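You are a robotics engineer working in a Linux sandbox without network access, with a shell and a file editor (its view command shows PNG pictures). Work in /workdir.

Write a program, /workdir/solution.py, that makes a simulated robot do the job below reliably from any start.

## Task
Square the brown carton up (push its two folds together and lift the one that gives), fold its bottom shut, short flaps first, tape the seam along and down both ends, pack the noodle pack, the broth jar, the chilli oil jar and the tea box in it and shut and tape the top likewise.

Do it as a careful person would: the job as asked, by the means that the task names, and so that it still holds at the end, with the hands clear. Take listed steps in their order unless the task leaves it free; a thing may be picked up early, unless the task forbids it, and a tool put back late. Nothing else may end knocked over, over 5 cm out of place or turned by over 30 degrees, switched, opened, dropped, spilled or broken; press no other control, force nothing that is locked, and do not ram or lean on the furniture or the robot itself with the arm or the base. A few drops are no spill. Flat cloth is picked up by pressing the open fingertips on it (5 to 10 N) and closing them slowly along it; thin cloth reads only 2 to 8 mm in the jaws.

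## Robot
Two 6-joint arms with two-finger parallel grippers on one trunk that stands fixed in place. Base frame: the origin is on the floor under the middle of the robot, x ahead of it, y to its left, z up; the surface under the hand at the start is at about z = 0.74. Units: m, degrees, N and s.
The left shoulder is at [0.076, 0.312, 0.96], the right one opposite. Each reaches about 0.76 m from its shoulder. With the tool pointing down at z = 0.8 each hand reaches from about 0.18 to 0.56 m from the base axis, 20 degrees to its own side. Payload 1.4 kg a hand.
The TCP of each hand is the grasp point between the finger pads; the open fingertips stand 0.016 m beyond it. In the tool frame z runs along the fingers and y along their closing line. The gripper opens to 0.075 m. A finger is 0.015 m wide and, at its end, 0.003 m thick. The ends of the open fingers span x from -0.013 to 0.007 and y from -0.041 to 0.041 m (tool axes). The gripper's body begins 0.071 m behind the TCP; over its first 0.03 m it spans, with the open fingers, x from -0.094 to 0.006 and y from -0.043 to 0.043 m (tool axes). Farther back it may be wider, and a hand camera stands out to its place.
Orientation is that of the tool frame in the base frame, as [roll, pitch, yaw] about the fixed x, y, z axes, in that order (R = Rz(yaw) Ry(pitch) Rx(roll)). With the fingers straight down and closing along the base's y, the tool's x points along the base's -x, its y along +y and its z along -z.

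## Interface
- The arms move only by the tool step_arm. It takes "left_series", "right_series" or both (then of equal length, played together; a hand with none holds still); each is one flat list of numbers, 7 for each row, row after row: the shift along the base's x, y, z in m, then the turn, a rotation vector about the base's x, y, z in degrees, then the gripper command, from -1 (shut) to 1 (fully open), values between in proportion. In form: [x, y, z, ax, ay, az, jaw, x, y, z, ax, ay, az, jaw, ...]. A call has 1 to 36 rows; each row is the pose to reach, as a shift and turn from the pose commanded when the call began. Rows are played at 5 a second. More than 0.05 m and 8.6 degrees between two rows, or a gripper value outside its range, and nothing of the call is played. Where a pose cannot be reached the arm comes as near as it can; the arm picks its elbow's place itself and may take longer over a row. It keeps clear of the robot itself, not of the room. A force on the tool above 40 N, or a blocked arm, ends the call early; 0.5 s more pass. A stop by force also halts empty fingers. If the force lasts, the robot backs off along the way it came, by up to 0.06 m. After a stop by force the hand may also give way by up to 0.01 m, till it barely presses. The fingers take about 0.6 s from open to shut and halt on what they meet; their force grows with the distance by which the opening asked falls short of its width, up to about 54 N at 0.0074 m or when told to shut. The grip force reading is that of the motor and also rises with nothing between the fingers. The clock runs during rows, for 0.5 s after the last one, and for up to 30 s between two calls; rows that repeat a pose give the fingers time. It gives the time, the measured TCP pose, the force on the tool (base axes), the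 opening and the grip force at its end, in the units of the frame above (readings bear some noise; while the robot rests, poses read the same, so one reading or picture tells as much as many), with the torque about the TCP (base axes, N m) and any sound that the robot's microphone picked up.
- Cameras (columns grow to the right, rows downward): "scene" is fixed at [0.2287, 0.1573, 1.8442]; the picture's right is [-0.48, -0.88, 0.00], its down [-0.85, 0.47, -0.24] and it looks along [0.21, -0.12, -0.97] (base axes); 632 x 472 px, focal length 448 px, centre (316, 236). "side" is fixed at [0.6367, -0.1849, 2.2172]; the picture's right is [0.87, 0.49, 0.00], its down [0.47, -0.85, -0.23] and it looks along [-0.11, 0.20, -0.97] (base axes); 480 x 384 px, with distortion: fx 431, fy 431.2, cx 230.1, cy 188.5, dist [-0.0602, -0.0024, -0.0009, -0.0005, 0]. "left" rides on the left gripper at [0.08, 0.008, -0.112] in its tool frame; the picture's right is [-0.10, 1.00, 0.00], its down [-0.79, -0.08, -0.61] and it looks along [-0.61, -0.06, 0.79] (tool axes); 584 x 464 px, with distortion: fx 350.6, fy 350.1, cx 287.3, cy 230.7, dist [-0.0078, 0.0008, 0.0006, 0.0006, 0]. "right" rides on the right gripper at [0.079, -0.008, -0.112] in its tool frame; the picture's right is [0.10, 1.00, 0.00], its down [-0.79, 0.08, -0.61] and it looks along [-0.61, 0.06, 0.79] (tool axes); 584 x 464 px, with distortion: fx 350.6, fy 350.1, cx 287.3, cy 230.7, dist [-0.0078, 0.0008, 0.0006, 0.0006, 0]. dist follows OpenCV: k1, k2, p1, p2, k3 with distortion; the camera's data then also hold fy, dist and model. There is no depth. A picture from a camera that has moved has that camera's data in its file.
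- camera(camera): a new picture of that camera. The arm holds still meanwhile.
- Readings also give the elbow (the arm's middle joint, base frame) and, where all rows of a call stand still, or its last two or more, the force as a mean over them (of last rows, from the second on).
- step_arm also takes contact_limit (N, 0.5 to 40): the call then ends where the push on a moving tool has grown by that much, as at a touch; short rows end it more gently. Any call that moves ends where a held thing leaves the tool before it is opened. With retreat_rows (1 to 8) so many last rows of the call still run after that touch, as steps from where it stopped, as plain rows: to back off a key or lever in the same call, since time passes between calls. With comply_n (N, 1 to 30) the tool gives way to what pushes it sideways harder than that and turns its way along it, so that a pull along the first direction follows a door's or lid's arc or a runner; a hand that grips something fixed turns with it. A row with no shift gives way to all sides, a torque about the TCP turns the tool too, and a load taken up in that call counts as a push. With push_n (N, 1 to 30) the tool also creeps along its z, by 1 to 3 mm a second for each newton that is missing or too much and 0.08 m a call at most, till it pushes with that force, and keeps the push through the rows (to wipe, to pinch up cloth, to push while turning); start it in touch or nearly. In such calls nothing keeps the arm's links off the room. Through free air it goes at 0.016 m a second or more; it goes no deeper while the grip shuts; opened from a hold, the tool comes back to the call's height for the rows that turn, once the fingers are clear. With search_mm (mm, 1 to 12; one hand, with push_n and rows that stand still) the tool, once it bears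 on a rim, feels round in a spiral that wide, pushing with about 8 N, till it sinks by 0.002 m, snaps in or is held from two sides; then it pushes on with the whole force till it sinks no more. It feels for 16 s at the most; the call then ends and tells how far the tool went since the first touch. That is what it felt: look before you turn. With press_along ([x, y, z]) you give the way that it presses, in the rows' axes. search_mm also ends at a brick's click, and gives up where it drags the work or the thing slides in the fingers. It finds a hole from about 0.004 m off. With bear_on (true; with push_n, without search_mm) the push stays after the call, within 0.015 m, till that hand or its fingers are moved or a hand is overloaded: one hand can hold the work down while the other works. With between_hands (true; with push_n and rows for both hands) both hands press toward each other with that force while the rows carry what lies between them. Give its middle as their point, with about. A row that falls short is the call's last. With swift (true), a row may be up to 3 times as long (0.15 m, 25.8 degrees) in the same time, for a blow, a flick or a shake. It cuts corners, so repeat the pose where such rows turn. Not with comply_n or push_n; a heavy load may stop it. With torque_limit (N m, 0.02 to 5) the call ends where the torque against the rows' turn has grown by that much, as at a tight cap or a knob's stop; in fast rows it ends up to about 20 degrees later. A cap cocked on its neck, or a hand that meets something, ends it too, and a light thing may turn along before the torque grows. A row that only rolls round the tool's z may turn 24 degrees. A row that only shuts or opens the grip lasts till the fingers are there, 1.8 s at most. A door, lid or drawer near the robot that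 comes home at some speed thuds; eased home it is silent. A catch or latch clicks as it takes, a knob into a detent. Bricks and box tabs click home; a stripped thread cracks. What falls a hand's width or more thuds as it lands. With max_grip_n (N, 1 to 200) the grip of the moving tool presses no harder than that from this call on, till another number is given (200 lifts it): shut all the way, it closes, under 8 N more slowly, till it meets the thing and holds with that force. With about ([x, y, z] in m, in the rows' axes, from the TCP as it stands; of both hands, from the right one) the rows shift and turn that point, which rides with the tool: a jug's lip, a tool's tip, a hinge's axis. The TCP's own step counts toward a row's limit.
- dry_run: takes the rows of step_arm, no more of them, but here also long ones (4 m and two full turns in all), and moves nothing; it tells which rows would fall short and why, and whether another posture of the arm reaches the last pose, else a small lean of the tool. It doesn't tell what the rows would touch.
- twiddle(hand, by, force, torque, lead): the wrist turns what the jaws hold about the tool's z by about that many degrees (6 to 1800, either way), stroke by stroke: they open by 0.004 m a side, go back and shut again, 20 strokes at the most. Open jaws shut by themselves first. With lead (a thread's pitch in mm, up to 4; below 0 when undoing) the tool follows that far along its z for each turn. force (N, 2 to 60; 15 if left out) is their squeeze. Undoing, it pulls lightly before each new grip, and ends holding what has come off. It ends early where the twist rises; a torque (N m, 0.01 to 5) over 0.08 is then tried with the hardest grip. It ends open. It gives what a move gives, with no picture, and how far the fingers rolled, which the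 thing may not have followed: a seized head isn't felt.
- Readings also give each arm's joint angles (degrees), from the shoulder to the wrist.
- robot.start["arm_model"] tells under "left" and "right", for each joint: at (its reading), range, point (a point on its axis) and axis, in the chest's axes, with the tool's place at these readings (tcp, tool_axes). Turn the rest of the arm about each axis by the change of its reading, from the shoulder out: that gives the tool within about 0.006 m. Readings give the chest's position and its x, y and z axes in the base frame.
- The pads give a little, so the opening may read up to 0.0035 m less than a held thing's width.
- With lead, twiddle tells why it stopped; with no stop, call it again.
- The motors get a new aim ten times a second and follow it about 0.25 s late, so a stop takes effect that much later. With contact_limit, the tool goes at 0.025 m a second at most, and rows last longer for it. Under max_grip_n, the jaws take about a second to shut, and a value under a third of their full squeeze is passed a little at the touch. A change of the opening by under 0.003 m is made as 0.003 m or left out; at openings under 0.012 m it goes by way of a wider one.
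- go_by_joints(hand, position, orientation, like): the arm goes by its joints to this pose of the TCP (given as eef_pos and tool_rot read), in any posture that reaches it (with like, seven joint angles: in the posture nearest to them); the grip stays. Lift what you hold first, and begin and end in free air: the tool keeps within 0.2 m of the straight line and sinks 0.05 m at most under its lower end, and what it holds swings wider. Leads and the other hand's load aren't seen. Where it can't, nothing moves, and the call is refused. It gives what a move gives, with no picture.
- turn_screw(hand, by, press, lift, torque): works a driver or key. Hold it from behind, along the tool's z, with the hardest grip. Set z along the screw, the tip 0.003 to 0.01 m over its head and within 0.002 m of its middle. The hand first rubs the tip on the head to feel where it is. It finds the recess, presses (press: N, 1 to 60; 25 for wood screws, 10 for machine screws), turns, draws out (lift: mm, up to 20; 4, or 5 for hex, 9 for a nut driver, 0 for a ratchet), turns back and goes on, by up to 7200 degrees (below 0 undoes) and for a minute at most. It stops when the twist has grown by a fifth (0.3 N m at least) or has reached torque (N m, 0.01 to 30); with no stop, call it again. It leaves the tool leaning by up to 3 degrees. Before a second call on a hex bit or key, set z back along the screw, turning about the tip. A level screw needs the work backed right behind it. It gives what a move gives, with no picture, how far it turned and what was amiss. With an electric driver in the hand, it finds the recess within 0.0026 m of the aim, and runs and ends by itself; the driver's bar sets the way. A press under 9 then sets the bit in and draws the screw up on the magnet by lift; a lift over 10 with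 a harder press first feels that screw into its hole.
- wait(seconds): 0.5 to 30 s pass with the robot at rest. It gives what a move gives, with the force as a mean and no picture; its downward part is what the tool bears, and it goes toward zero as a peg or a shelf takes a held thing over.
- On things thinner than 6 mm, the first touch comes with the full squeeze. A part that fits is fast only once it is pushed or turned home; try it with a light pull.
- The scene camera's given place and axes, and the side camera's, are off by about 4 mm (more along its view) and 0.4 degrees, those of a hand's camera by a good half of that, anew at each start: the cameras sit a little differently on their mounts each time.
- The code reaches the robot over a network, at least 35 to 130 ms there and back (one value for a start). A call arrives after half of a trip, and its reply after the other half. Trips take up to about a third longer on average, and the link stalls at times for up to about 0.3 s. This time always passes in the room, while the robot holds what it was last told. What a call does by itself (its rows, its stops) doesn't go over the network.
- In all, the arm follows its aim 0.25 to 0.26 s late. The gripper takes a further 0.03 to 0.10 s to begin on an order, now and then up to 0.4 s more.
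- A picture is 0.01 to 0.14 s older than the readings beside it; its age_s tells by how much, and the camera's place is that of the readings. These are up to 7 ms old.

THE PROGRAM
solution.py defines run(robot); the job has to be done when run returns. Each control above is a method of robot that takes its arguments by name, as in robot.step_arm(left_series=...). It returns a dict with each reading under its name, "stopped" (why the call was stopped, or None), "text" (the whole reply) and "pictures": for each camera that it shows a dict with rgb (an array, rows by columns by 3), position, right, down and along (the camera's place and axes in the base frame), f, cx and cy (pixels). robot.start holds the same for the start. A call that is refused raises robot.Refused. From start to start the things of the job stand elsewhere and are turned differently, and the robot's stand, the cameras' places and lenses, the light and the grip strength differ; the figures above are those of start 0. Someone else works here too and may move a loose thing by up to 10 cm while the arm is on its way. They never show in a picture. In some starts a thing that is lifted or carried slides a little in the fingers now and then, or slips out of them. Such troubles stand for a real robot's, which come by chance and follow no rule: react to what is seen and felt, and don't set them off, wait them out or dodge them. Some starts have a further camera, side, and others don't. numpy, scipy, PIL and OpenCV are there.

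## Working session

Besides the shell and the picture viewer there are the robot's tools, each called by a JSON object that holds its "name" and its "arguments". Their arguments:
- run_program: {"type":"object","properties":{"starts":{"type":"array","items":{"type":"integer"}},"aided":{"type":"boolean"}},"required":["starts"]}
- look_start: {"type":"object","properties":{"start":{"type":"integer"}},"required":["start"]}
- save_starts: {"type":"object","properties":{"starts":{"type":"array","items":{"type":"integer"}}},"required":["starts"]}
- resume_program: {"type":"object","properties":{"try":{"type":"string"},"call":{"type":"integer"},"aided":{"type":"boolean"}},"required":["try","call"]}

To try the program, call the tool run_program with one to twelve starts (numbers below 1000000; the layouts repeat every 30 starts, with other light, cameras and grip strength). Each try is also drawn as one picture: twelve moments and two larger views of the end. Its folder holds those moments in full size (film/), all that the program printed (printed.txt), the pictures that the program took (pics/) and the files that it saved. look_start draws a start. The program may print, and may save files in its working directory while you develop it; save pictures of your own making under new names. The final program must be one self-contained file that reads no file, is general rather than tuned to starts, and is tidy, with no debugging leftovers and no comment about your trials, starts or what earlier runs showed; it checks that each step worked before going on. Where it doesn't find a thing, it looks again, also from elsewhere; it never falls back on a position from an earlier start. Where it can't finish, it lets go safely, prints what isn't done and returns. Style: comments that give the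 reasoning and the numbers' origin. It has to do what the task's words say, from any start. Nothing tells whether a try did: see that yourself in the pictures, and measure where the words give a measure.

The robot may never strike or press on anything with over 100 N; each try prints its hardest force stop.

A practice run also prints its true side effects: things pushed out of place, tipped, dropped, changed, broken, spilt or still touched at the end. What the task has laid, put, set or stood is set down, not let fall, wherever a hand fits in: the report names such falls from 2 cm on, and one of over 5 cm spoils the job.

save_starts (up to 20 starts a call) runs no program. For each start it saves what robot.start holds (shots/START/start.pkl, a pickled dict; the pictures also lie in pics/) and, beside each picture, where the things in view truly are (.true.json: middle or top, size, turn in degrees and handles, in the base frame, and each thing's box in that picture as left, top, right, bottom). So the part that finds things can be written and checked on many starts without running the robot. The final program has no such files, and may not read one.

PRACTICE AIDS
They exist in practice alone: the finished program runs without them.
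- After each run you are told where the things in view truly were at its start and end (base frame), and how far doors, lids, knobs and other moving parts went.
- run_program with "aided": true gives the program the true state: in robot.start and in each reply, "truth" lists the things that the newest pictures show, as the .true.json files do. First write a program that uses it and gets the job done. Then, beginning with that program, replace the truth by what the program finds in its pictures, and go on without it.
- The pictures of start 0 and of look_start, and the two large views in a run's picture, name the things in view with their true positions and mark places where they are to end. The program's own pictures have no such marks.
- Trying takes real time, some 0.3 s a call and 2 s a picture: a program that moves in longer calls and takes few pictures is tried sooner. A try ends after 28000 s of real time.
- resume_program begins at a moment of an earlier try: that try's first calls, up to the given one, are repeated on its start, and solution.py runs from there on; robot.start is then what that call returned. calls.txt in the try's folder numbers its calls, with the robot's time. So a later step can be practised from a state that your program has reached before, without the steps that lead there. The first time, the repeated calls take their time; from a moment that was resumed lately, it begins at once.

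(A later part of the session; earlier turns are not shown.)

```bash
cd /workdir && cat src/i_fold.py
```

```text
# ---------------------------------------------------------------- folding


class Lid:
    """The upper end of the standing carton, where it was last seen."""

    def __init__(self, carton):
        self.carton = carton
        self.along, self.across = seam(carton)
        self.middle = carton.centre + HINGE[1] * Z

    def at(self, along, across, up):
        """A place by its distances from the middle of the shut short flaps."""
        return self.middle + along * self.along + across * self.across + up * Z

    def flap(self, out):
        """Where the carton's state has the angle of the flap on one side."""
        sides = np.array([-Z, X, Z, -X]) @ self.carton.pose()[1].T
        return (BOTTOM if self.carton.posture == 'bottom up' else TOP) + int((sides @ out).argmax())

    def angles(self, out):
        """The angles of the flap on one side and of the one that faces it."""
        return self.carton.state[[self.flap(out), self.flap(-out)]]

    def expect(self, angle, *sides):
        self.carton.state[[self.flap(out) for out in sides]] = angle

    def look(self, scene):
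        """See the carton and the angles of these flaps anew."""
        watch(scene, **{'bottom' if self.carton.posture == 'bottom up' else 'top': 12})
        return Lid(self.carton)


class Flap:
    """The way of a fingertip that folds a flap.

    It is given by a place on the hinge, the level way out from the carton, and a function of the
    flap's angle that gives the tool's axes. Toward the end, the tip may slide along the hinge.
    """

    def __init__(self, hinge, out, axes, slide=0):
        self.hinge, self.out, self.axes, self.slide = hinge, out, axes, slide

    def turned(self, angle):
        return turn(angle * cross(self.out, Z))

    def pose(self, angle, gap=0.005, radius=0.056):
        """The tip runs on the outer face, 14 mm from the flap's edge."""
        return (self.hinge + self.slide * np.interp(angle, (25, 80), (0, 1))
                + self.turned(angle) @ (radius * Z + gap * self.out), self.axes(angle))

    def place(self, p):
        """How far in from the hinge and above it a point is."""
        return (self.hinge - p) @ self.out, p[2] - self.hinge[2]

    def way_out(self, angle):
        """The tip follows the flap as it springs back, and leaves."""
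        back = np.linspace(angle - 12, 0.4 * angle, 4)
        return [To(*self.pose(a), push=0 * Z, speed=0.05) for a in back] + [
            To(self.pose(back[-1])[0] + 0.03 * Z + 0.07 * self.out)]


def crease(scene, flaps, until, push, now=0):
    """Hands that are at their flaps fold them up to an angle; gives the angle reached.

    Push has the force with which each hand starts. A hand that has no flap holds against the other.
    """
    rig = scene.rig
    rig.go({h: [To(*flap.pose(now, 0.012), speed=0.06)] for h, flap in flaps.items()}, rest=0)
    for _ in range(int((until - now) / 14) + 7):
        before, goal = now, min(now + 14, until)
        if not rig.go({h: [To(*flaps[h].pose(goal) if h in flaps else (), push=push[h], speed=0.04)] for h in push}):
            break
        slid = sum(level(h.at - h.aim) for h in push if h not in flaps)
        inward, up = np.mean([flap.place(h.at - slid) for h, flap in flaps.items()], 0)
        radius = np.hypot(inward, up)
        now = np.degrees(np.arctan2(inward, up) + np.arctan(0.005 / radius))
        TRACE.append(f'{now:.0f}:'+'/'.join(f'{norm(h.force):.0f}' for h in push)); note(*[np.round(x,1) for h in push for x in (h.force,1000*(h.at-h.aim))],cstate().split('shear')[-1])
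        # Each step starts from the force that the last one took, so the soft arms do not lag.
        for h in push:
            force = flaps[h].turned(min(10, now - before)) @ h.force if h in flaps else h.force
            push[h] = force * min(1.15 if now - before < 5 else 1, (13 if h in flaps else 25) / norm(force))
        if now > until - 6 or radius < 0.035:
            break
    if now > 80:
        # A little more force takes them to their ends, however the carton has slid.
        rig.go({h: [To(*flap.pose(until), push=h.force - 3 * flap.turned(until) @ flap.out, time=0.8)] for h, flap in flaps.items()})
    note(*TRACE); TRACE.clear()
    return now


def fold_shorts(scene):
    """Both hands fold the short flaps together, so that their pushes balance.

    A flap stays at 0.6 of the angle at which it was held for 10 s. At the bottom they go to their
    creases' end, to stay shut; at the top the goods are in the way.
    """
    carton = scene.carton
    until = 152 if carton.posture == 'bottom up' else 100
    for _ in range(3):
        for tolerance in (3, 8, 10):
            askew = carton.state[SHEAR] - 90
            if abs(askew) < tolerance and norm(level(carton.centre - FOLD_AT)) < 0.03 and abs(heading(seam(carton)[0]) - 90) < 12:
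                break
            cage(scene, FOLD_AT, 90, 1 if askew > 0 else -1)
            carton.state[SHEAR] = 90
            watch(scene, shear=10)
        lid = Lid(carton)
        # The open tube falls flat again at the least push. So the hands start nearly level, where
        # their tips have friction, and push along the diagonal that squares it.
        aside = 0.025 * (carton.posture == 'bottom up' and carton.state[SHEAR] < 92)
        flaps = {h: Flap(lid.at(h.sign * HALF[1], -h.sign * aside, 0), h.sign * lid.along,
                         lambda a, h=h: leaning(h.sign * lid.along, np.interp(a, (0, 55, 100, 150), (70, 42, 36, 19))))
                 for h in scene.hands}
        scene.left.point = scene.right.point = TIP
        scene.reach({h: flap.pose(0, 0.035) for h, flap in flaps.items()}, jaw=opening(0.04))
        angle = crease(scene, flaps, until, {h: 3 * unit(lid.middle - flap.hinge) - 0.5 * Z for h, flap in flaps.items()})
        scene.rig.wait(10)
        note(cstate())
        scene.rig.go({h: flap.way_out(angle) for h, flap in flaps.items()})
        carton.state[SHEAR] = 90    # the flaps between the walls keep them square from now on
        lid.expect(0.6 * angle, lid.along, -lid.along)
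        if min(lid.look(scene).angles(lid.along)) > 40 and angle > until - 12:
            return
    raise Stuck('the short flaps do not stay folded')


def long_flaps(scene, lid, aside=0):
    """The hands' ways on the long flaps: the left one's on the far flap, the right one's in line with it."""
    return {scene.left: Flap(lid.at(0.02, HALF[0], 0.004), lid.across,
                             lambda a: tool(-Z - (0.6 - a / 150) * lid.across - 0.8 * lid.along, lid.along)),
            scene.right: Flap(lid.at(0.02, -HALF[0], 0.004), -lid.across,
                              lambda a: leaning(Rz(a / 8) @ -lid.across, 58 - a / 4, Rz(-a / 5) @ -lid.across), -aside * lid.along)}


def push_longs(scene, lid):
    """Crease the near flap and fold the far one, each against the other hand.

    A crease gives at about 8 N and takes no more as it goes on, so of two flaps that are pushed
    alike only one would fold. The hand that holds against it pushes at half the lever.
    """
    rig, (left, right) = scene.rig, scene.hands
    flaps = long_flaps(scene, lid)
    far, near = flaps[left], flaps[right]
    left.point = right.point = TIP
    scene.reach({left: far.pose(0, 0.035, 0.032), right: near.pose(0, 0.035)}, jaw=-1)
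    left.go(To(*far.pose(5, 0.005, 0.032), speed=0.05), rest=0)
    if crease(scene, {right: near}, 62, {left: -5 * far.out - Z, right: -5 * near.out - Z}) < 45:
        return False
    rig.go({left: [To(*far.pose(0, 0.012), push=0 * Z, time=1.5)], right: [To(near.pose(35, 0.005, 0.03)[0], near.axes(0), push=-2 * Z, time=1.5)]})
    return crease(scene, {left: far}, 90, {left: -5 * far.out - Z, right: -4 * near.out - 4 * Z}) > 75


def push_near(scene, lid, now, clamp):
    """The left hand clamps the carton by its far flap, and the right one folds the near flap."""
    left, right = scene.hands
    near = long_flaps(scene, lid, 0.055)[right]
    scene.rig.go({left: [To(lid.at(0.045, 0.022, 0.006), leaning(lid.along, 38), push=-clamp * Z, time=1.2)],
                  right: [To(*near.pose(now, 0.015), push=0 * Z, time=1.2)]}, rest=0)
    return crease(scene, {right: near}, 90, {right: near.turned(now) @ (3 * lid.across)}, now) > 75


def lock_shorts(scene, lid):
    """Fold the far flap over short flaps that stand half open, which would jam it.

    Leaning by 49 degrees, the right hand's underside is a level bar from its heel to its tip, long
    enough to hold both short flaps down. From 45 degrees on, the long flap holds them itself.
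    """
    rig, (left, right) = scene.rig, scene.hands
    heel, toe = vec(-0.094, 0, -0.055), TIP - 0.013 * X
    far = Flap(lid.at(0.005, HALF[0], 0.004), lid.across,
               lambda a: tool(-Z - (0.8 - a / 200) * lid.across - lid.along, lid.along), 0.05 * lid.along)

    def bar(s, z, lean, aside=-0.024):
        return lid.at(s, aside, z), leaning(-lid.along, lean, Z)
    left.point, right.point = TIP, heel
    scene.reach({right: bar(-0.07, 0.095, 68), left: far.pose(0, 0.035)}, jaw=-1)
    # The heel goes first, so that the toe clears the other flap's edge.
    right.go(To(*bar(-0.07, 0.035, 70), speed=0.06), To(*bar(-0.066, 0, 72), push=-3 * Z, speed=0.04),
             To(*bar(-0.043, 0, 72), push=-3 * Z + 0.5 * lid.along, speed=0.03))
    nshow('heel',right); note(cstate())
    right.point = (heel + toe) / 2
    right.go(To(*bar(0.008, -0.002, 47), push=-6 * Z, spin=15), To(*bar(0.004, -0.008, 45), push=-18 * Z, time=1.2))
    nshow('bar',right); note(cstate());
    angle = crease(scene, {left: far}, 52, {left: -5 * lid.across - Z, right: 4 * lid.across - 18 * Z})
    nshow(f'far {angle:.0f}'); note(cstate())
    if angle < 38:
        return False
    # The right hand makes room, and goes on to clamp the carton by the short flap at its own end.
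    held = left.force
    right.point = TIP
    rig.go({left: [To(left.at, push=0.6 * held)],
            right: [To(right.at, push=-2 * Z, time=0.8), To(*bar(0.03, 0.025, 42, -0.03), push=0 * Z, speed=0.06),
                    To(*bar(-0.07, 0.025, 35, -0.035), speed=0.1), To(*bar(-0.07, 0, 35, -0.035), push=-15 * Z, time=1.2)]})
    nshow('hop'); note(cstate())
    angle = crease(scene, {left: far}, 90, {left: held, right: 2 * lid.across - 15 * Z}, angle)
    nshow(f'far {angle:.0f}'); note(cstate())
    if angle < 75:
        return False
    near = long_flaps(scene, lid)[right]
    rig.go({left: [To(lid.at(0.045, 0.022, 0.006), leaning(lid.along, 38), push=-12 * Z, time=1.2)],
            right: [To(right.at, push=0 * Z, time=0.6), To(*bar(-0.09, 0.1, 35, -0.035))]})
    lid.expect(90, lid.along, -lid.along, lid.across)
    scene.reach({right: near.pose(0, 0.035)})
    return True


def fold_longs(scene):
    """Fold the long flaps. Let go after 8 s, they stay about half shut."""
    carton, (left, right) = scene.carton, scene.hands
    for _ in range(3):
        if carton.posture == 'bottom up':
            bring(scene, TAPE_AT, TAPE_YAW)
            lid = Lid(carton)
            done = push_longs(scene, lid) and push_near(scene, lid, 30, 12)
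        else:
            bring(scene, FOLD_AT, 115)
            lid = Lid(carton)
            done = lock_shorts(scene, lid) and push_near(scene, lid, 0, 20)
        scene.rig.wait(8)
        note(cstate())
        scene.rig.go({h: [To(h.at + 0.04 * Z + 0.015 * h.sign * lid.across, push=0 * Z, time=1.5),
                          To(h.at + 0.07 * Z + 0.05 * h.sign * lid.across)] for h in scene.hands})
        lid.expect(50 if done else 20, lid.across, -lid.across)
        if min(lid.look(scene).angles(lid.across)) > 30 and done:
            return
    raise Stuck('the long flaps do not stay folded')


TRACE=[]
```

```bash
cd /workdir && cat src/b_motion.py
```

```text
# ---------------------------------------------------------------- moving


class Stuck(Exception):
    """A step cannot be done."""


class Lost(Stuck):
    """A thing is not where, or not as, it should be."""


class Slipped(Stuck):
    """A hand has lost what it held."""


class Hand:
    """One arm: where it is meant to be, and what is commanded to get it there.

    Joint angles are kept as the robot reads them, places as they truly are. The command leads
    the wanted angles by the friction's lag and by the bend that the wanted push needs, so a path
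    is given as places and forces of a working point of the tool.
    """

    def __init__(self, rig, side):
        self.rig, self.side, self.sign = rig, side, SIDE[side]
        self.error = np.zeros(len(ARM_SPREAD))
        self.jaw = opening(self.width)
        self.point = TIP
        self.load = (0.0, TCP)      # the weight held, and where in the tool's axes it hangs
        self.held = None
        self.adopt()

    def adopt(self):
        """Take the measured pose as the commanded one, as the robot does after a stop."""
        self.cmd, self.q = self.read, self.measured
        self.lead, self.sag, self.push = np.zeros(6), np.zeros(6), np.zeros(3)

    def droop(self, q):
        """Degrees by which the load bends the joints."""
        return np.degrees(self.load[0] * jacobian(self.side, q, self.load[1])[2] / SPRING)

    def pose(self, q):
        return true_pose(self.side, q, self.error, self.load)

    def solve(self, p, R):
        """Read joint angles that truly bring the TCP to a pose, or None."""
        back = turn(-self.error[9:12])
        base = mount(self.side)
        q = ik(self.side, base + back @ (p - base - self.error[6:9] / 1000), back @ R)
        return None if q is None else q - joint_error(self.side, q - self.error[:6], self.error, self.load)

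    @property
    def read(self):
        r = self.rig.reading
        R = Rotation.from_euler('xyz', r[self.side + '_tool_rot'], degrees=True).as_matrix()
        return np.array(r[self.side + '_eef_pos'], float), R

    @property
    def measured(self):
        """Joint angles from the pose's reading, which is finer than their own."""
        q = ik(self.side, *self.read)
        return np.delete(self.rig.reading[self.side + '_joint angles'], 2) if q is None else q

    @property
    def tcp(self):
        return self.pose(self.measured)

    @property
    def at(self):
        """Measured place of the working point."""
        p, R = self.tcp
        return p + R @ self.point

    @property
    def aim(self):
        """Wanted place of the working point."""
        p, R = self.pose(self.q)
        return p + R @ self.point

    @property
    def R(self):
        return self.pose(self.q)[1]

    @property
    def width(self):
        return self.rig.reading[self.side + '_width']

    @property
    def holds(self):
        """Whether the jaws, told to shut, are kept apart by something."""
        return self.width > 0.012

    @property
    def force(self):
        """What the working point pushes with, from how far it lags behind its command."""
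        q = self.measured
        J = jacobian(self.side, q, self.point)
        bend = np.radians(ik(self.side, *self.cmd) - q - self.lead - self.droop(q))
        return np.linalg.solve(J / SPRING @ J.T, J @ bend)

    def joints(self, p, R):
        """Joint angles that bring the working point to p; at the edge of reach the tool leans."""
        q = self.solve(p - R @ self.point, R)
        if q is not None and (LIMITS[0] <= q).all() and (q <= LIMITS[1]).all():
            return q

        def miss(q):
            there, axes = self.pose(q)
            return np.r_[5000 * (there + axes @ self.point - p), turn_of(axes @ R.T)]
        first = np.clip(self.q if q is None else q, LIMITS[0] + 0.1, LIMITS[1] - 0.1)
        fit = least_squares(miss, first, bounds=LIMITS, xtol=1e-5)
        if norm(fit.fun) > 40:
            raise Stuck(f'the {self.side} arm does not reach {np.round(p, 3)}')
        return fit.x

    def path(self, *stops):
        """A function of time giving (joints, push, jaw) along the stops, and its duration."""
        legs, q, p, R, push, jaw = [], self.q, self.aim, self.R, self.push, self.jaw
        for s in stops:
            if s.q is None:
                p1, R1 = p if s.p is None else s.p, R if s.R is None else s.R
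                swing = None
            else:
                p1, R1 = self.pose(s.q)
                p1 = p1 + R1 @ self.point
                swing = (self.joints(p, R) if q is None else q, s.q)
            push1 = push if s.push is None else np.asarray(s.push, float)
            jaw = jaw if s.jaw is None else s.jaw
            rv = turn_of(R1 @ R.T)
            time = s.time or max(0.2, norm(p1 - p) / s.speed, norm(rv) / s.spin,
                                 norm(push1 - push) / 15)
            legs.append((time, p, p1, R, rv, push, push1, jaw, swing))
            q, p, R, push = s.q, p1, R1, push1

        def sample(t):
            for leg in legs:
                if t <= leg[0] + 1e-6 or leg is legs[-1]:
                    break
                t -= leg[0]
            time, p0, p1, R0, rv, f0, f1, jaw, swing = leg
            k = min(1.0, t / time)
            if swing:
                q = swing[0] + k * (swing[1] - swing[0])
            else:
                q = self.joints(p0 + k * (p1 - p0), turn(k * rv) @ R0)
            return q, f0 + k * (f1 - f0), jaw
        return sample, sum(leg[0] for leg in legs)

    def command(self, q, push, lead, sag):
        J = jacobian(self.side, q, self.point)
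        bend = J.T @ push / SPRING
        # With the tool 0.1 m behind its command at a light push, the robot takes the arm for blocked.
        most = max(0.088, 0.006 * norm(push))
        bend = np.degrees(bend) * most / max(most, norm(J @ bend))
        q = np.clip(q + bend + lead + sag, RANGE[:, 0] + 0.7, RANGE[:, 1] - 0.7)
        return fk(self.side, q)

    def rows(self, samples):
        """States (joints, push, jaw, lead, sag, commanded pose) for the samples of a path."""
        out, last, lead = [], self.q, self.lead
        missing = self.sag - self.droop(self.q)         # a new load is taken up over a few rows
        for q, push, jaw in samples:
            lead = np.clip(lead + 4 * (q - last), -np.maximum(STICK, -lead), np.maximum(STICK, lead))
            missing = missing * max(0.0, 1 - 3 / (abs(missing).sum() + 1e-9))
            sag = self.droop(q) + missing
            out.append((q, push, jaw, lead, sag, self.command(q, push, lead, sag)))
            last = q
        return out

    def bridge(self, row):
        """Rows that lead from where a stop has left the arm to a row of its path."""
        self.cmd = p, R = self.read
        shift, twist = row[-1][0] - p, turn_of(row[-1][1] @ R.T)
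        return [(*row[:-1], (p + k * shift, turn(k * twist) @ R)) for k in np.linspace(0, 1, 7)[1:-1]]

    def go(self, *stops, **how):
        return self.rig.go({self: stops}, **how)


class To:
    """A stop on a path: a pose, or joint angles to swing to; what is left out stays as it was."""

    def __init__(self, p=None, R=None, push=None, jaw=None, speed=0.15, spin=35, time=None, q=None):
        self.p, self.R, self.push, self.jaw, self.q = p, R, push, jaw, q
        self.speed, self.spin, self.time = speed, spin, time


def opening(width):
    """The jaw command for an opening in m."""
    return float(np.clip(width / 0.0375 - 1, -1, 1))


class Rig:
    """The robot with its two hands."""

    def __init__(self, robot):
        self.robot, self.reading = robot, robot.start
        self.hands = self.left, self.right = Hand(self, 'left'), Hand(self, 'right')
        self.heard = ''             # the replies to the last path, which name its sounds

    def go(self, paths, rest=0.2, **options):
        """Play the hands' paths together; False if the robot stopped them."""
        plans = {h: h.path(*stops) for h, stops in paths.items()}
        duration = max(t for _, t in plans.values())
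        count = int(np.ceil(duration * 5 - 1e-6))
        for _ in range(8):
            times = duration * np.arange(1, count + 1) / count
            rows = {h: h.rows([f(t) for t in times]) for h, (f, _) in plans.items()}
            excess = max(self.longest_step(h, r) for h, r in rows.items())
            if excess <= 1:
                break
            count = int(np.ceil(count * min(excess * 1.05, 2)))
        else:
            raise Stuck('a path is too abrupt for the arm')
        still = int(round(rest * 5))
        return self.play({h: r + r[-1:] * still for h, r in rows.items()}, **options)

    @staticmethod
    def longest_step(hand, rows):
        """The longest step between rows, as a share of what the robot takes (0.05 m, 8.6 degrees)."""
        poses = [hand.cmd] + [r[-1] for r in rows]
        return max(max(norm(b[0] - a[0]) / 0.048, norm(turn_of(b[1] @ a[1].T)) / 8.2)
                   for a, b in zip(poses, poses[1:]))

    def play(self, rows, **options):
        self.heard = ''
        while all(rows.values()):
            # A call's turns count from its start, so it must not turn by half a circle or more.
            count = min(36, *map(len, rows.values()))
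            while any(norm(turn_of(row[-1][1] @ h.cmd[1].T)) > 150 for h, r in rows.items() for row in r[:count]):
                count -= 1
            series = {}
            for h, r in rows.items():
                p0, R0 = h.cmd
                series[h.side + '_series'] = [float(x) for _, _, jaw, _, _, (p, R) in r[:count]
                                              for x in (*(p - p0), *turn_of(R @ R0.T), jaw)]
                h.q, h.push, h.jaw, h.lead, h.sag, h.cmd = r[count - 1]
            self.reading = self.robot.step_arm(**series, **options)
            self.heard += self.reading['text']
            stop = self.reading['stopped'] or ''
            false_alarm = any(f'({h.side} hand): the held thing left' in stop and not h.held for h in rows)
            if false_alarm:
                # The robot takes card that was between open fingers for a load: go on from there.
                count = min(count, int(re.search(r'row (\d+)', stop)[1])) - 1
                rows = {h: r[:count] + h.bridge(r[count]) + r[count:] for h, r in rows.items()}
            elif stop or 'out of reach' in self.reading['text']:
                for h in rows:
                    h.adopt() if stop else self.retake(h)
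                return False
            rows = {h: r[count:] for h, r in rows.items()}
        return True

    def retake(self, hand):
        """After a row fell short the commanded pose is not known, so the measured one is ordered."""
        hand.adopt()
        with contextlib.suppress(self.robot.Refused):
            self.reading = self.robot.go_by_joints(
                hand=hand.side, position=list(self.reading[hand.side + '_eef_pos']),
                orientation=list(self.reading[hand.side + '_tool_rot']), like=list(self.reading[hand.side + '_joint angles']))

    def settle(self, *hands, within=0.002, tries=3):
        """In free air: nudge each joint that friction left short until the point is in place."""
        for _ in range(tries):
            rows = {}
            for h in hands:
                if norm(h.at - h.aim) > within:
                    miss = h.q - h.measured
                    same_way = miss * h.lead > 0
                    lead = np.where(same_way, h.lead + miss, np.sign(miss) * STICK * 0.9)
                    lead = np.clip(np.where(abs(miss) > 0.12, lead, h.lead), -3, 3)
                    rows[h] = [(h.q, h.push, h.jaw, now, h.sag, h.command(h.q, h.push, now, h.sag))
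                               for now in ((h.lead + lead) / 2, lead, lead)]
            if not rows or not self.play(rows):
                return

    def insist(self):
        """Both hands slide something: they push on sideways until their points are in place."""
        for _ in range(3):
            misses = np.array([level(h.aim - h.at) for h in self.hands])
            # How far apart they are is up to the thing.
            between = unit(level(self.left.at - self.right.at))
            misses -= np.outer((0.5, -0.5), (misses[0] - misses[1]) @ between * between)
            if np.linalg.norm(misses, axis=1).max() < 0.005:
                return
            # Sideways the arms give by 7 mm a newton.
            self.go({h: [To(push=h.push + miss / 0.007, time=0.4)] for h, miss in zip(self.hands, misses)}, rest=0.4)

    def wait(self, seconds):
        self.reading = self.robot.wait(seconds=seconds)
```

```bash
cd /workdir && cat src/f_scene.py
```

```text
# ---------------------------------------------------------------- the scene


class Scene:
    """The things on the table, the cameras that find them, and the arms' ways between them."""

    def __init__(self, robot):
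        self.rig = Rig(robot)
        self.hands = self.left, self.right = self.rig.hands
        self.cameras = {name: Camera(name, picture, getattr(self.rig, name, None))
                        for name, picture in robot.start['pictures'].items()}
        self.fixed = [c for c in self.cameras.values() if not c.hand]
        self.carton, self.gun = Carton(), tape_gun()
        self.goods = [packet('noodle pack', (0.115, 0.05, 0.042), 'cream', 180, 0.8),
                      jar('broth jar', 0.052, 0.066, 'brown', 'gold', 1.2),
                      jar('chilli oil jar', 0.044, 0.058, 'red', 'black', 0.9),
                      packet('tea box', (0.048, 0.048, 0.06), 'green', 90, 0.5)]
        self.known = []             # the things whose place is known
        self.sides = [-0.55, 0.55]  # no wall is nearer than the robot's stand needs
        self.rng = np.random.default_rng(0)

    def parts(self, *but):
        return [p for t in self.known if t not in but and t.grip is None for p in t.parts()]

    def other(self, hand):
        return self.right if hand is self.left else self.left

    def room(self, hand, *but, alone=False, back=0.66):
        return Room(hand, self.parts(*but), None if alone else self.other(hand), self.sides, back)

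    def note(self, thing, state):
        """Take in where a thing was found. The table reaches on beyond it."""
        thing.state = state
        self.known += [] if thing in self.known else [thing]
        y = np.vstack(thing.parts())[:, 1]
        self.sides = [min(self.sides[0], y.min() - 0.07), max(self.sides[1], y.max() + 0.07)]

    # ---- travelling

    def travel(self, goals, jaw=None, but=(), **options):
        """Swing hands through free air to joint angles, together if they keep to their sides."""
        def stops(hand, route):
            widths = [] if jaw is None else [To(jaw=jaw, time=0.2)]
            # The arm cuts corners, so it halts at each.
            return widths + [s for q in route for s in (To(q=q, speed=0.22, spin=60), To(q=q, time=0.2))]

        def plan(hand, alone=False):
            width = max(hand.width, 0 if jaw is None else (jaw + 1) * 0.0375)
            return self.room(hand, *but, alone=alone, **options).route(hand.q, goals[hand], width)

        def inmost(hand, route):
            swept = [q for a, b in zip([hand.q] + route, route) for q in np.linspace(a, b, 5)]
            return min((hand.sign * p[:, 1] - r).min() for p, r in (body(hand, q, hand.width) for q in swept))
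        for _ in range(2 * len(goals)):
            routes = {h: plan(h, True) for h in goals} if len(goals) == 2 else {}
            if not routes or None in routes.values() or sum(inmost(h, r) for h, r in routes.items()) < 0.05:
                routes = next(({h: r} for h, r in ((h, plan(h)) for h in goals) if r), None)
            if not routes:
                raise Stuck(f'there is no clear way for the {next(iter(goals)).side} arm')
            starts = {h: h.q for h in routes}
            done = self.rig.go({h: stops(h, r) for h, r in routes.items()})
            if any(h.held and not h.holds for h in routes):
                raise Slipped
            if done:
                goals = {h: q for h, q in goals.items() if h not in routes}
            elif self.rig.reading['stopped']:
                self.rig.go({h: [To(q=h.q + (q - h.q) * min(1, 0.04 / (stride(q, h.q) + 1e-6)))] for h, q in starts.items()})
                break
            if not goals:
                return
        raise Stuck('something is in the way of an arm')

    def reach(self, poses, **options):
        """Bring hands' working points to poses through free air."""
        self.travel({h: h.joints(*pose) for h, pose in poses.items()}, **options)
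        self.rig.settle(*poses)

    def rest(self, *hands, **options):
        self.travel({h: resting(h) for h in hands or self.hands}, **options)

    # ---- looking

    def shoot(self, camera, thing=None):
        picture = self.rig.robot.camera(camera=camera.name)['pictures'][camera.name]
        view = View(camera, self.hands, camera.joints(picture) if camera.hand else None)
        view.hide(self.parts())
        view.develop(picture['rgb'])
        view.hide(self.parts(thing))
        return view

    def glance(self, thing, count=2):
        """Pictures from the cameras that should show the most of a thing's outline."""
        shares = {}
        for camera in self.cameras.values():
            view = View(camera, self.hands)
            view.hide(self.parts(thing))
            shares[camera] = view.worth(thing)
        best = sorted(shares, key=shares.get, reverse=True)[:count]
        return [self.shoot(c, thing) for c in best if c is best[0] or shares[c] > 0.3 * shares[best[0]]]

    def peek(self, hand, target, thing, distances, merit=None):
        """A picture of a place from a hand's camera that is brought there, or None."""
        options = viewpoints(self.room(hand), target, distances, 60 if merit else 12, self.rng)
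        camera = self.cameras[hand.side]
        for q in sorted(options, key=lambda q: stride(q, hand.q) - (merit(View(camera, self.hands, q)) if merit else 0))[:4]:
            try:
                self.travel({hand: q})
            except Stuck:
                continue
            return self.shoot(camera, thing)
        return None

    def sight(self, rows, share):
        """Colours and their names at rows of points on or in the carton, for the rows that show from above.

        If no camera shows a share of them, the hands make way, and then one of them goes and looks.
        """
        solids, middle = [Solid(part) for part in self.carton.parts()], rows.mean((0, 1))

        def seen(view):
            return np.array([unit(view.eye - middle)[2] > 0.85 and all(map(view.shows, row))
                             and not any(s.hides(row, view.eye).any() for s in solids) for row in rows])

        def merit(view):
            return 9 * seen(view).mean() + unit(view.eye - middle)[2]
        for again in (False, True):
            if again:
                self.rest()
            best = max((View(camera, self.hands) for camera in self.cameras.values()), key=merit)
            if seen(best).mean() >= share:
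                view = self.shoot(best.camera, self.carton)
                break
        else:
            view = self.peek(self.left, middle, self.carton, (0.28, 0.42), merit)
            self.rest(self.left)
            if not view or not seen(view).any():
                raise Stuck('no camera shows the carton from above')
        columns, lines = np.moveaxis(np.round(view.pixels(rows[seen(view)])).astype(int), -1, 0)
        note('sight', view.camera.name, seen(view).mean())
        return cv2.blur(view.colour, (3, 3))[lines, columns], view.names[lines, columns]

    def follow(self, thing, views, spread):
        """The best fit at a thing's last place or within the 10 cm that someone may move it."""
        fit = Fit(thing, views, thing.state, spread)
        if fit.good and fit.support > 0.8:
            return fit
        yaws = thing.yaw + np.arange(-45, 46, 7.5) if thing.period else [0]
        score, state = search(thing, views, thing.state, 0.13, yaws)
        moved = Fit(thing, views, state, spread)
        return moved if score > 0.2 and moved.good and (moved.count > fit.count or not fit.good) else fit

    def discover(self, thing, views):
        """The best fit of a thing anywhere on the table, or None."""
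        best, merit = None, 0.15
        for view in views:
            view.hide(self.parts(thing))
        for place in blobs(thing, views, 5):
            state = np.r_[1000 * place, 0 if thing.state is None else thing.state[2:]]
            centre = thing.pose(state)[0]
            near = sorted((v for v in views if v.shows(centre)), key=lambda v: -v.worth(thing, state))[:3]
            if not near:
                continue
            _, state = search(thing, near, state, 0.02 + 0.4 * thing.size[0], np.arange(0, thing.period or 1, 15))
            score, state = search(thing, near, state, 0.03, state[2] + np.arange(-10, 11, 5) * bool(thing.period))
            if score > merit:
                fit = Fit(thing, near, state, thing.spread)
                if fit.good and score * fit.support > merit:
                    best, merit = fit, score * fit.support
        return best

    def locate(self, thing, spread=None, free=()):
        """See where a thing is now; if need be, the free hands go and look. Gives the fit."""
        spread = thing.spread if spread is None else spread
        views = self.glance(thing)
        for attempt in range(6):
            fit = self.follow(thing, views, spread)
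            # A small part of its outline may be taken for the wrong edges.
            if fit.good and (not free or attempt > 1 or sum(v.outline(thing, fit.state)[2] for v in views) > 0.55):
                thing.state = fit.state
                return fit
            if not free or attempt == 5:
                break
            if attempt == 0:
                self.rest(*free)
                views = self.glance(thing)
                continue
            hand = sorted(free, key=lambda h: -h.sign * thing.centre[1])[(attempt - 1) // 2 % len(free)]
            view = self.peek(hand, thing.centre, thing, (0.26 + thing.size[0] / 2, 0.45), lambda v: v.outline(thing)[2])
            self.rest(hand)
            views = ([view] if view else []) + [self.shoot(c, thing) for c in self.fixed]
        raise Lost(f'the {thing.name} is not to be seen')

    def find(self, things, views, free):
        """Look for things all over the table: in given views, then with the free hands' cameras."""
        places = [vec(x, y, TABLE) for x, y in ((0.5, -0.38), (0.5, 0.33), (0.48, 0), (0.68, -0.2),
                                                (0.68, 0.2), (0.33, -0.3), (0.33, 0.3), (0.55, -0.5))]
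        self.known = [t for t in self.known if t not in things]
        while True:
            for thing in things:
                fit = thing not in self.known and self.discover(thing, views)
                if fit:
                    self.note(thing, fit.state)
            missing = [t.name for t in things if t not in self.known]
            if not missing:
                return
            if not places:
                raise Stuck('not found: ' + ', '.join(missing))
            place = min(places, key=lambda p: sum(v.shows(p) for v in views))
            places = [p for p in places if p is not place]
            view = self.peek(max(free, key=lambda h: h.sign * place[1]), place, None, (0.35, 0.5))
            views = views + [self.shoot(c) for c in self.fixed[:1]] + ([view] if view else [])

    def gauge(self, hand):
        """How far a thing seems to be from its known grip, to the hand's own camera; None if unsure."""
        carried, hand.held = Carried(hand), None            # or the view would leave it out
        fit = Fit(carried, [self.shoot(self.cameras[hand.side])], np.zeros(3), vec(3, 1.5, 6), sag=0)
        hand.held = carried.thing
        note('gauge', fit.state, fit.support, fit.count)
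        return fit.state if fit.good else None

    def regauge(self, hand):
        """Whether a thing has slipped since it was gripped; against that look, the camera's errors cancel."""
        before, now = hand.held.gauged, self.gauge(hand)
        if before is None or now is None or abs(now[2] - before[2]) < 1.5:
            return False
        hand.held.grip = Carried(hand).grip(now - before)
        return True

    def review(self):
        """See whether someone has moved any of the loose things that are in view."""
        views = [self.shoot(c) for c in self.fixed]
        for thing in (t for t in self.known if t is not self.carton):
            for view in views:
                view.hide(self.parts(thing))
            if max(view.outline(thing)[2] for view in views) > 0.6:
                fit = self.follow(thing, views, thing.spread)
                if fit.good and norm(fit.state[:2] - thing.state[:2]) > 10:
                    thing.state = fit.state

    def survey(self):
        """Find the flat carton, calibrate arms and cameras on it, then find the other things."""
        carton = self.carton
        self.rest(jaw=1)
        for _ in range(3):
            views = [self.shoot(c) for c in self.fixed]
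            self.find([carton], views, self.hands)
            self.orient(views)
            for thing in [self.gun] + self.goods:       # known things are left out of its outline
                fit = thing not in self.known and self.discover(thing, views)
                if fit:
                    self.note(thing, fit.state)
            for view in views:
                view.hide(self.parts(carton))
            before = Fit(carton, views, carton.state, carton.spread)
            for hand in self.hands:
                views += self.circle(hand)
            after = self.follow(carton, [self.shoot(c, carton) for c in self.fixed], carton.spread)
            if before.good and norm(after.state[:3] - before.state[:3]) > 4:
                continue                                # someone moved it meanwhile
            shares = calibrate(carton, views)
            if np.median(shares) > 0.6:
                self.orient(views)
                self.find([self.gun] + self.goods, views + [self.shoot(c) for c in self.fixed], self.hands)
                return
        raise Stuck('the cameras do not agree on where the carton is')

    def circle(self, hand, count=8):
        """Pictures of the carton from arm postures that differ as much as they can."""
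        options = np.array(viewpoints(self.room(hand), self.carton.centre, (0.3, 0.5), 150, self.rng))
        chosen, views = [hand.q], []
        for _ in range(count):
            apart = cdist(options / options.std(0), np.array(chosen) / options.std(0)).min(1)
            chosen.append(options[apart.argmax()])
        chosen = chosen[1:]
        while chosen:
            q = chosen.pop(int(np.argmin([stride(q, hand.q) for q in chosen])))
            try:
                self.travel({hand: q})
            except Stuck:
                continue
            views.append(self.shoot(self.cameras[hand.side], self.carton))
        self.rest(hand)
        return views

    def orient(self, views):
        """The flat carton's outline fits either way round; the dark slots between its flaps tell."""
        def darkness(state):
            p, R = self.carton.pose(state)
            # The upper layer is a short wall and then a long one; its slots lie between them.
            slots = block(((SHORT - LONG) / 2,), np.r_[-0.105:-0.05:12j, 0.05:0.105:12j], (CARD,))
            depths = []
            for view in views:
                at = view.pixels(p + (slots[:, None] + np.linspace(-0.016, 0.016, 17)[:, None] * X) @ R.T)
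                columns, rows = np.moveaxis(np.round(at[view.inside(at).all(1)]).astype(int), -1, 0)
                light = view.colour[rows, columns, 2][(view.hidden[rows, columns] == 0).all(1)]
                depths += list(np.median(light, 1) - light.min(1))
            return np.mean(depths) if depths else 0
        self.carton.state = max((self.carton.state + np.r_[0, 0, a, np.zeros(9)] for a in (0, 180)), key=darkness)
        self.carton.state[2] = wrap(self.carton.yaw + 90) - 90
```

```bash
cd /workdir && cat src/j_tape.py src/k_pack.py src/l_job.py src/z_run.py
```

```text
# ---------------------------------------------------------------- taping

# With the camera toward the gun's nose the wrist has slack all along the seam.
TAPING_GRASP = Grasp(HANDLE, tool(Ry(-15) @ -Z, X), 0.022)


def hold_shut(scene, lid):
    """The left hand comes down astride the long flaps' edges; whether it has pressed both shut."""
    left = scene.left
    left.point = TIP
    scene.reach({left: (lid.at(0.04, 0, 0.085), leaning(lid.along, 40))}, jaw=opening(0.06))
    left.go(To(lid.at(0.04, 0, 0.04), speed=0.05), To(lid.at(0.04, 0, 0.025), push=-9 * Z, jaw=opening(0.044)),
            To(lid.at(0.04, 0, 0.008), push=-16 * Z, jaw=opening(0.032), speed=0.04), rest=0.6)
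    nshow('astride',left); note(cstate())
    return norm(cross(left.at - left.aim, lid.along)) < 0.013       # along the seam they may slide


def lay_tape(scene, lid):
    """Roll the tape up the right end, along the seam and down the left end, and cut it.

    It rips audibly as it comes off the roll, and snaps when the roller gets 8 cm from where it
    last stuck. The roller would jump at the corners, so it is lifted round them.
    """
    (left, right), along = scene.hands, lid.along
    wall, top = HALF[1] + 0.013, 0.017          # for the roller's middle; it is 22 mm thick
    # The top's tape goes down to the bottom's, at half the wall's height. Pressed on, the roller
    # ends 7 mm under its aim at the first end and 3 mm over it at the second.
    low = (-0.029, -0.041) if scene.carton.posture == 'upright' else (-0.05, -0.055)

    def roller(s, z, push=0 * Z, **pace):
        # The handle leans ahead more and more, so that the roller leads at the second end too.
        return To(lid.at(s, 0, z), gun_axes(np.interp(s, (-0.06, 0.09), (0, 60))), push=push, **{'speed': 0.035, **pace})

    def gun_axes(lean):
        nose = -cosd(lean) * Z - sind(lean) * along
        return np.column_stack([nose, cross(nose, lid.across), -lid.across]) @ scene.gun.grip[1].T

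    def roll(*stops, rips=0, may_snap=False):
        done = right.go(*stops)
        a = right.at - lid.middle
        note(f"{a@along*1e3:.0f},{a@lid.across*1e3:.0f},{a[2]*1e3:.0f} F{right.force@along:.1f},{right.force[2]:.1f}" + ' R' * scene.rig.heard.count(' rip') + ' SNAP' * ('snap' in scene.rig.heard), gunerr(), cstate().split('shear')[-1])
        if not right.holds:
            raise Slipped
        return done and (may_snap or 'snap' not in scene.rig.heard) and scene.rig.heard.count(' rip') >= rips

    def position():
        return (right.at - lid.middle) @ along
    for again in (False, True):
        right.point = compose(scene.gun.grip, (ROLLER, np.eye(3)))[0]
        stop = roller(-wall - 0.025, low[0])
        scene.reach({right: (stop.p, stop.R)})
        # The tape sticks only within 15 mm of the seam, and a slip of 5 degrees makes as much.
        if again or not scene.regauge(right):
            break
    note(gunerr())
    if not hold_shut(scene, lid) or not roll(roller(-wall, low[0]), roller(-wall, low[0], 5.5 * along, time=1), may_snap=True):
        return False
    first = position()
    if not roll(roller(first, -0.004, 5.5 * along), rips=1, may_snap=True):
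        return False
    if not roll(roller(first - 0.002, -0.002, time=0.6), roller(first - 0.006, top + 0.024), roller(first + 0.027, top + 0.022),
                roller(first + 0.027, top, -7 * Z, time=1.2), roller(-0.055, top, -7 * Z), rips=1):
        return False
    # The tape now holds the flaps, and the left hand only has to keep the carton from sliding.
    aside = lid.at(0.01, 0.054, 0.006)
    left.go(To(push=0 * Z), To(left.aim + 0.03 * Z, speed=0.06),
            To(aside + 0.03 * Z, tool(-Z - 0.89 * lid.across - 0.63 * along, along) @ Rz(10), jaw=-1), To(aside, speed=0.05), To(push=-18 * Z))
    if not roll(*[roller(s, top, -7 * Z, speed=0.04) for s in np.linspace(-0.03, 0.1, 6)], rips=3):
        return False
    if not roll(roller(0.1, top + 0.004, time=0.6), roller(wall + 0.01, top + 0.006), roller(wall + 0.01, -0.006),
                roller(wall, -0.006, -5 * along, time=0.8)):
        return False
    last = position()
    if not roll(roller(last, low[1], -5 * along), rips=1, may_snap=True):
        return False
    # Tipping the handle back brings the blade onto the tape.
    for lean in (50, 42, 34, 26):
        if not roll(To(R=gun_axes(lean), spin=20)):
            break
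    note('cut', 'snap' in scene.rig.heard)
    return True


def tape(scene):
    """Tape the upper seam, and lay the gun down."""
    carton, gun, (left, right) = scene.carton, scene.gun, scene.hands

    def step():
        bring(scene, TAPE_AT, TAPE_YAW)
        scene.rest(left)
        if not take(scene, right, gun, [TAPING_GRASP], vec(0.36, -0.36), [Solid(drum(*TAPE_AT[:2], (0.6, 0.9), 0.32))]):
            return False
        watch(scene)
        lid, done = Lid(carton), False
        if norm(level(carton.centre - TAPE_AT)) < 0.045:
            try:
                done = lay_tape(scene, lid)
            finally:
                back_off(scene, {right: 0.025 * unit(level(right.at - lid.middle)) + 0.01 * Z})
                back_off(scene, {left: 0.05 * Z + 0.02 * lid.across})
                scene.rest(left)
            right.go(To(level(right.aim, max(right.aim[2], lid.middle[2] + 0.05))))
        if done:
            lid.expect(90, lid.along, -lid.along, lid.across, -lid.across)
        put_aside(scene, right, vec(0.42, -0.45), gun.taken[:carton.posture == 'upright'])
        watch(scene)
        share = taped_share(upper_face(scene))
        note('taped', done, share, cstate())
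        return done and share > 0.7
    retrying(scene, right, gun, step)


def put_back(scene):
    """Lay the gun where it was first taken from."""
    gun, right = scene.gun, scene.right
    home = p, R = gun.taken[0]
    back = beyond(gun, home)
    # At the edge of reach, a little off will do.
    goals = [(p + shift * unit(level(mount('right') - p)), Rz(yaw) @ R) for shift in (0, 0.012, 0.024) for yaw in (0, -8, 8)]

    def step():
        scene.locate(gun, free=[right])
        if norm(gun.centre - p) < 0.035 and abs(wrap(gun.yaw - heading(R[:, 0]))) < 18:
            return True
        if not fits(scene, gun, home):
            bring(scene, FOLD_AT + 0.04 * Y, 90)
            scene.rest(scene.left)
        room = scene.room(right, gun, back=back)
        wanted = [grasp for grasp in grasps(gun) if easiest(room, goals, grasp)[0]]
        plan = plan_move(scene, right, gun, goals, back) or wanted and plan_staging(scene, right, gun, wanted, p[:2], ())
        if not plan:
            raise Stuck('the place of the tape gun is out of reach')
        carry_out(scene, right, gun, plan)
        scene.rest(right)
        return False
    retrying(scene, right, gun, step)


# ---------------------------------------------------------------- packing

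# Each thing's place along and across the seam (m), its heading from the seam's, and by how many
# degrees the hand leans it toward the robot. The hands then pass walls and neighbours by 6 mm.
SLOTS = {'noodle pack': (0.016, 0.033, 180, 19), 'broth jar': (-0.077, 0, 0, 0),
         'chilli oil jar': (-0.021, -0.037, -90, 0), 'tea box': (0.039, -0.032, -90, 0)}
FLOOR = TABLE + 0.01                # two layers of card that lie loosely


def slot(carton, thing, leant=True):
    """A thing's pose in the carton; leant, it stands on its near lower edge."""
    along, across = seam(carton)
    s, l, yaw, lean = SLOTS[thing.name]
    R = Rz(heading(along) + yaw)
    edge = -thing.size[1] / 2 * across - thing.size[2] / 2 * Z
    tip = turn(-lean * leant * along)
    return level(carton.centre + s * along + l * across, FLOOR + thing.size[2] / 2) + edge - tip @ edge, tip @ R


def lower_in(scene, hand, thing):
    """Set what the hand holds into its slot; False, and out again, if it meets something on the way."""
    carton, hand.point = scene.carton, TCP
    over = (HINGE[0] + FLAP + 0.025 + carton.centre[2] - FLOOR) * Z
    p, R = compose(slot(carton, thing), inverse(thing.grip))
    scene.reach({hand: (p + over, R)})
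    before = carton.centre
    with contextlib.suppress(Lost):
        scene.locate(carton)
    note('moved', 1000*(carton.centre-before), cstate())
    if norm(carton.centre - before) > 0.015:
        return False
    p, R = compose(slot(carton, thing), inverse(thing.grip))
    # In steps of 3 cm, a hand that lands on an edge presses with 12 N at the most.
    for k in np.linspace(1, 0.05, 7):
        hand.go(To(p + k * over, R, speed=0.06))
        if not hand.holds:
            raise Slipped
        note(thing.name, np.round(1000*(hand.at-hand.aim)), hand.width, cstate().split('shear')[-1], itemerr(hand))
        if hand.at[2] - hand.aim[2] > 0.012:
            hand.go(To(p + over, speed=0.08))
            return False
        if k > 0.8:
            scene.rig.settle(hand)
    release(scene, hand, slot(carton, thing), thing.size[1] + 0.009)
    note('released', np.round(1000*(hand.at-p)), hand.width, cstate().split('shear')[-1])
    hand.go(To(p - 0.025 * R[:, 2] * vec(0, 0, 1) - 0.012 * R[:, 2] * vec(1, 1, 0), speed=0.04), To(p + over - 0.02 * Z, speed=0.08))
    return True


def in_slot(scene, thing):
    """Whether something other than the carton's floor shows where a thing should stand."""
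    span = np.linspace(-0.3, 0.3, 5)
    points = placed([block(span, span, (0.5,)) * thing.size], *slot(scene.carton, thing, False))[0]
    names = scene.sight(points[:, None], 0.4)[1]
    note('in slot', thing.name, np.mean(names == NAMES.index('card')))
    return np.mean(names == NAMES.index('card')) < 0.75


def pack(scene):
    for thing in scene.goods:
        hand = hand_for(scene, thing)
        if thing not in scene.known:
            continue

        def step():
            if hand.held and norm(level(scene.carton.centre - FOLD_AT)) > 0.04:
                put_aside(scene, hand, vec(0.32, 0.4 * hand.sign))          # both hands have to fetch the carton
            if not hand.held:
                bring(scene, FOLD_AT, 90)
                scene.rest()
                area = [Solid(block((0.2, 0.5), (-0.2, 0.2), (0.6, 0.9)))]
                if not take(scene, hand, thing, packing_grasps(thing), vec(0.32, 0.3 * hand.sign), area):
                    return False
            watch(scene)
            if norm(level(scene.carton.centre - FOLD_AT)) > 0.04 or not lower_in(scene, hand, thing):
                return False
            scene.known.remove(thing)
            scene.rest(hand)
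            if not in_slot(scene, thing):
                raise Lost(f'the {thing.name} is not in the carton')
            return True
        retrying(scene, hand, thing, step)
        checkpoint(thing.name[:3])
    note(packed())


# ---------------------------------------------------------------- the job

STEPS = [('find the things', Scene.survey),
         ('make room', clear_away),
         ('square the carton up', square_up),
         ('stand it up', stand_up),
         ('fold the short bottom flaps', fold_shorts),
         ('fold the long bottom flaps', fold_longs),
         ('tape the bottom', tape),
         ('turn the carton over', turn_over),
         ('pack the goods', pack),
         ('fold the short top flaps', fold_shorts),
         ('fold the long top flaps', fold_longs),
         ('tape the top', tape),
         ('put the tape gun back', put_back)]


def let_go(scene):
    """Take the pressure off, set down what is held, and raise the hands clear of everything."""
    failures = (Stuck, scene.rig.robot.Refused)
    for hand in scene.hands:
        with contextlib.suppress(*failures):
            if hand.push.any():
                back_off(scene, {hand: 0.04 * Z})
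    for hand in scene.hands:
        with contextlib.suppress(*failures):
            if hand.held and hand.holds:
                put_aside(scene, hand, vec(0.4, 0.45 * hand.sign), hand.held.taken[:1])
            forget_load(hand)
            scene.rest(hand, jaw=1)


def run(robot):
    scene = Scene(robot)
    for k, (name, step) in enumerate(STEPS):
        try:
            step(scene)
        except (Stuck, robot.Refused) as reason:
            print(f'Stopped, because {reason}. Not done:', '; '.join(name for name, _ in STEPS[k:]))
            break
    let_go(scene)
```

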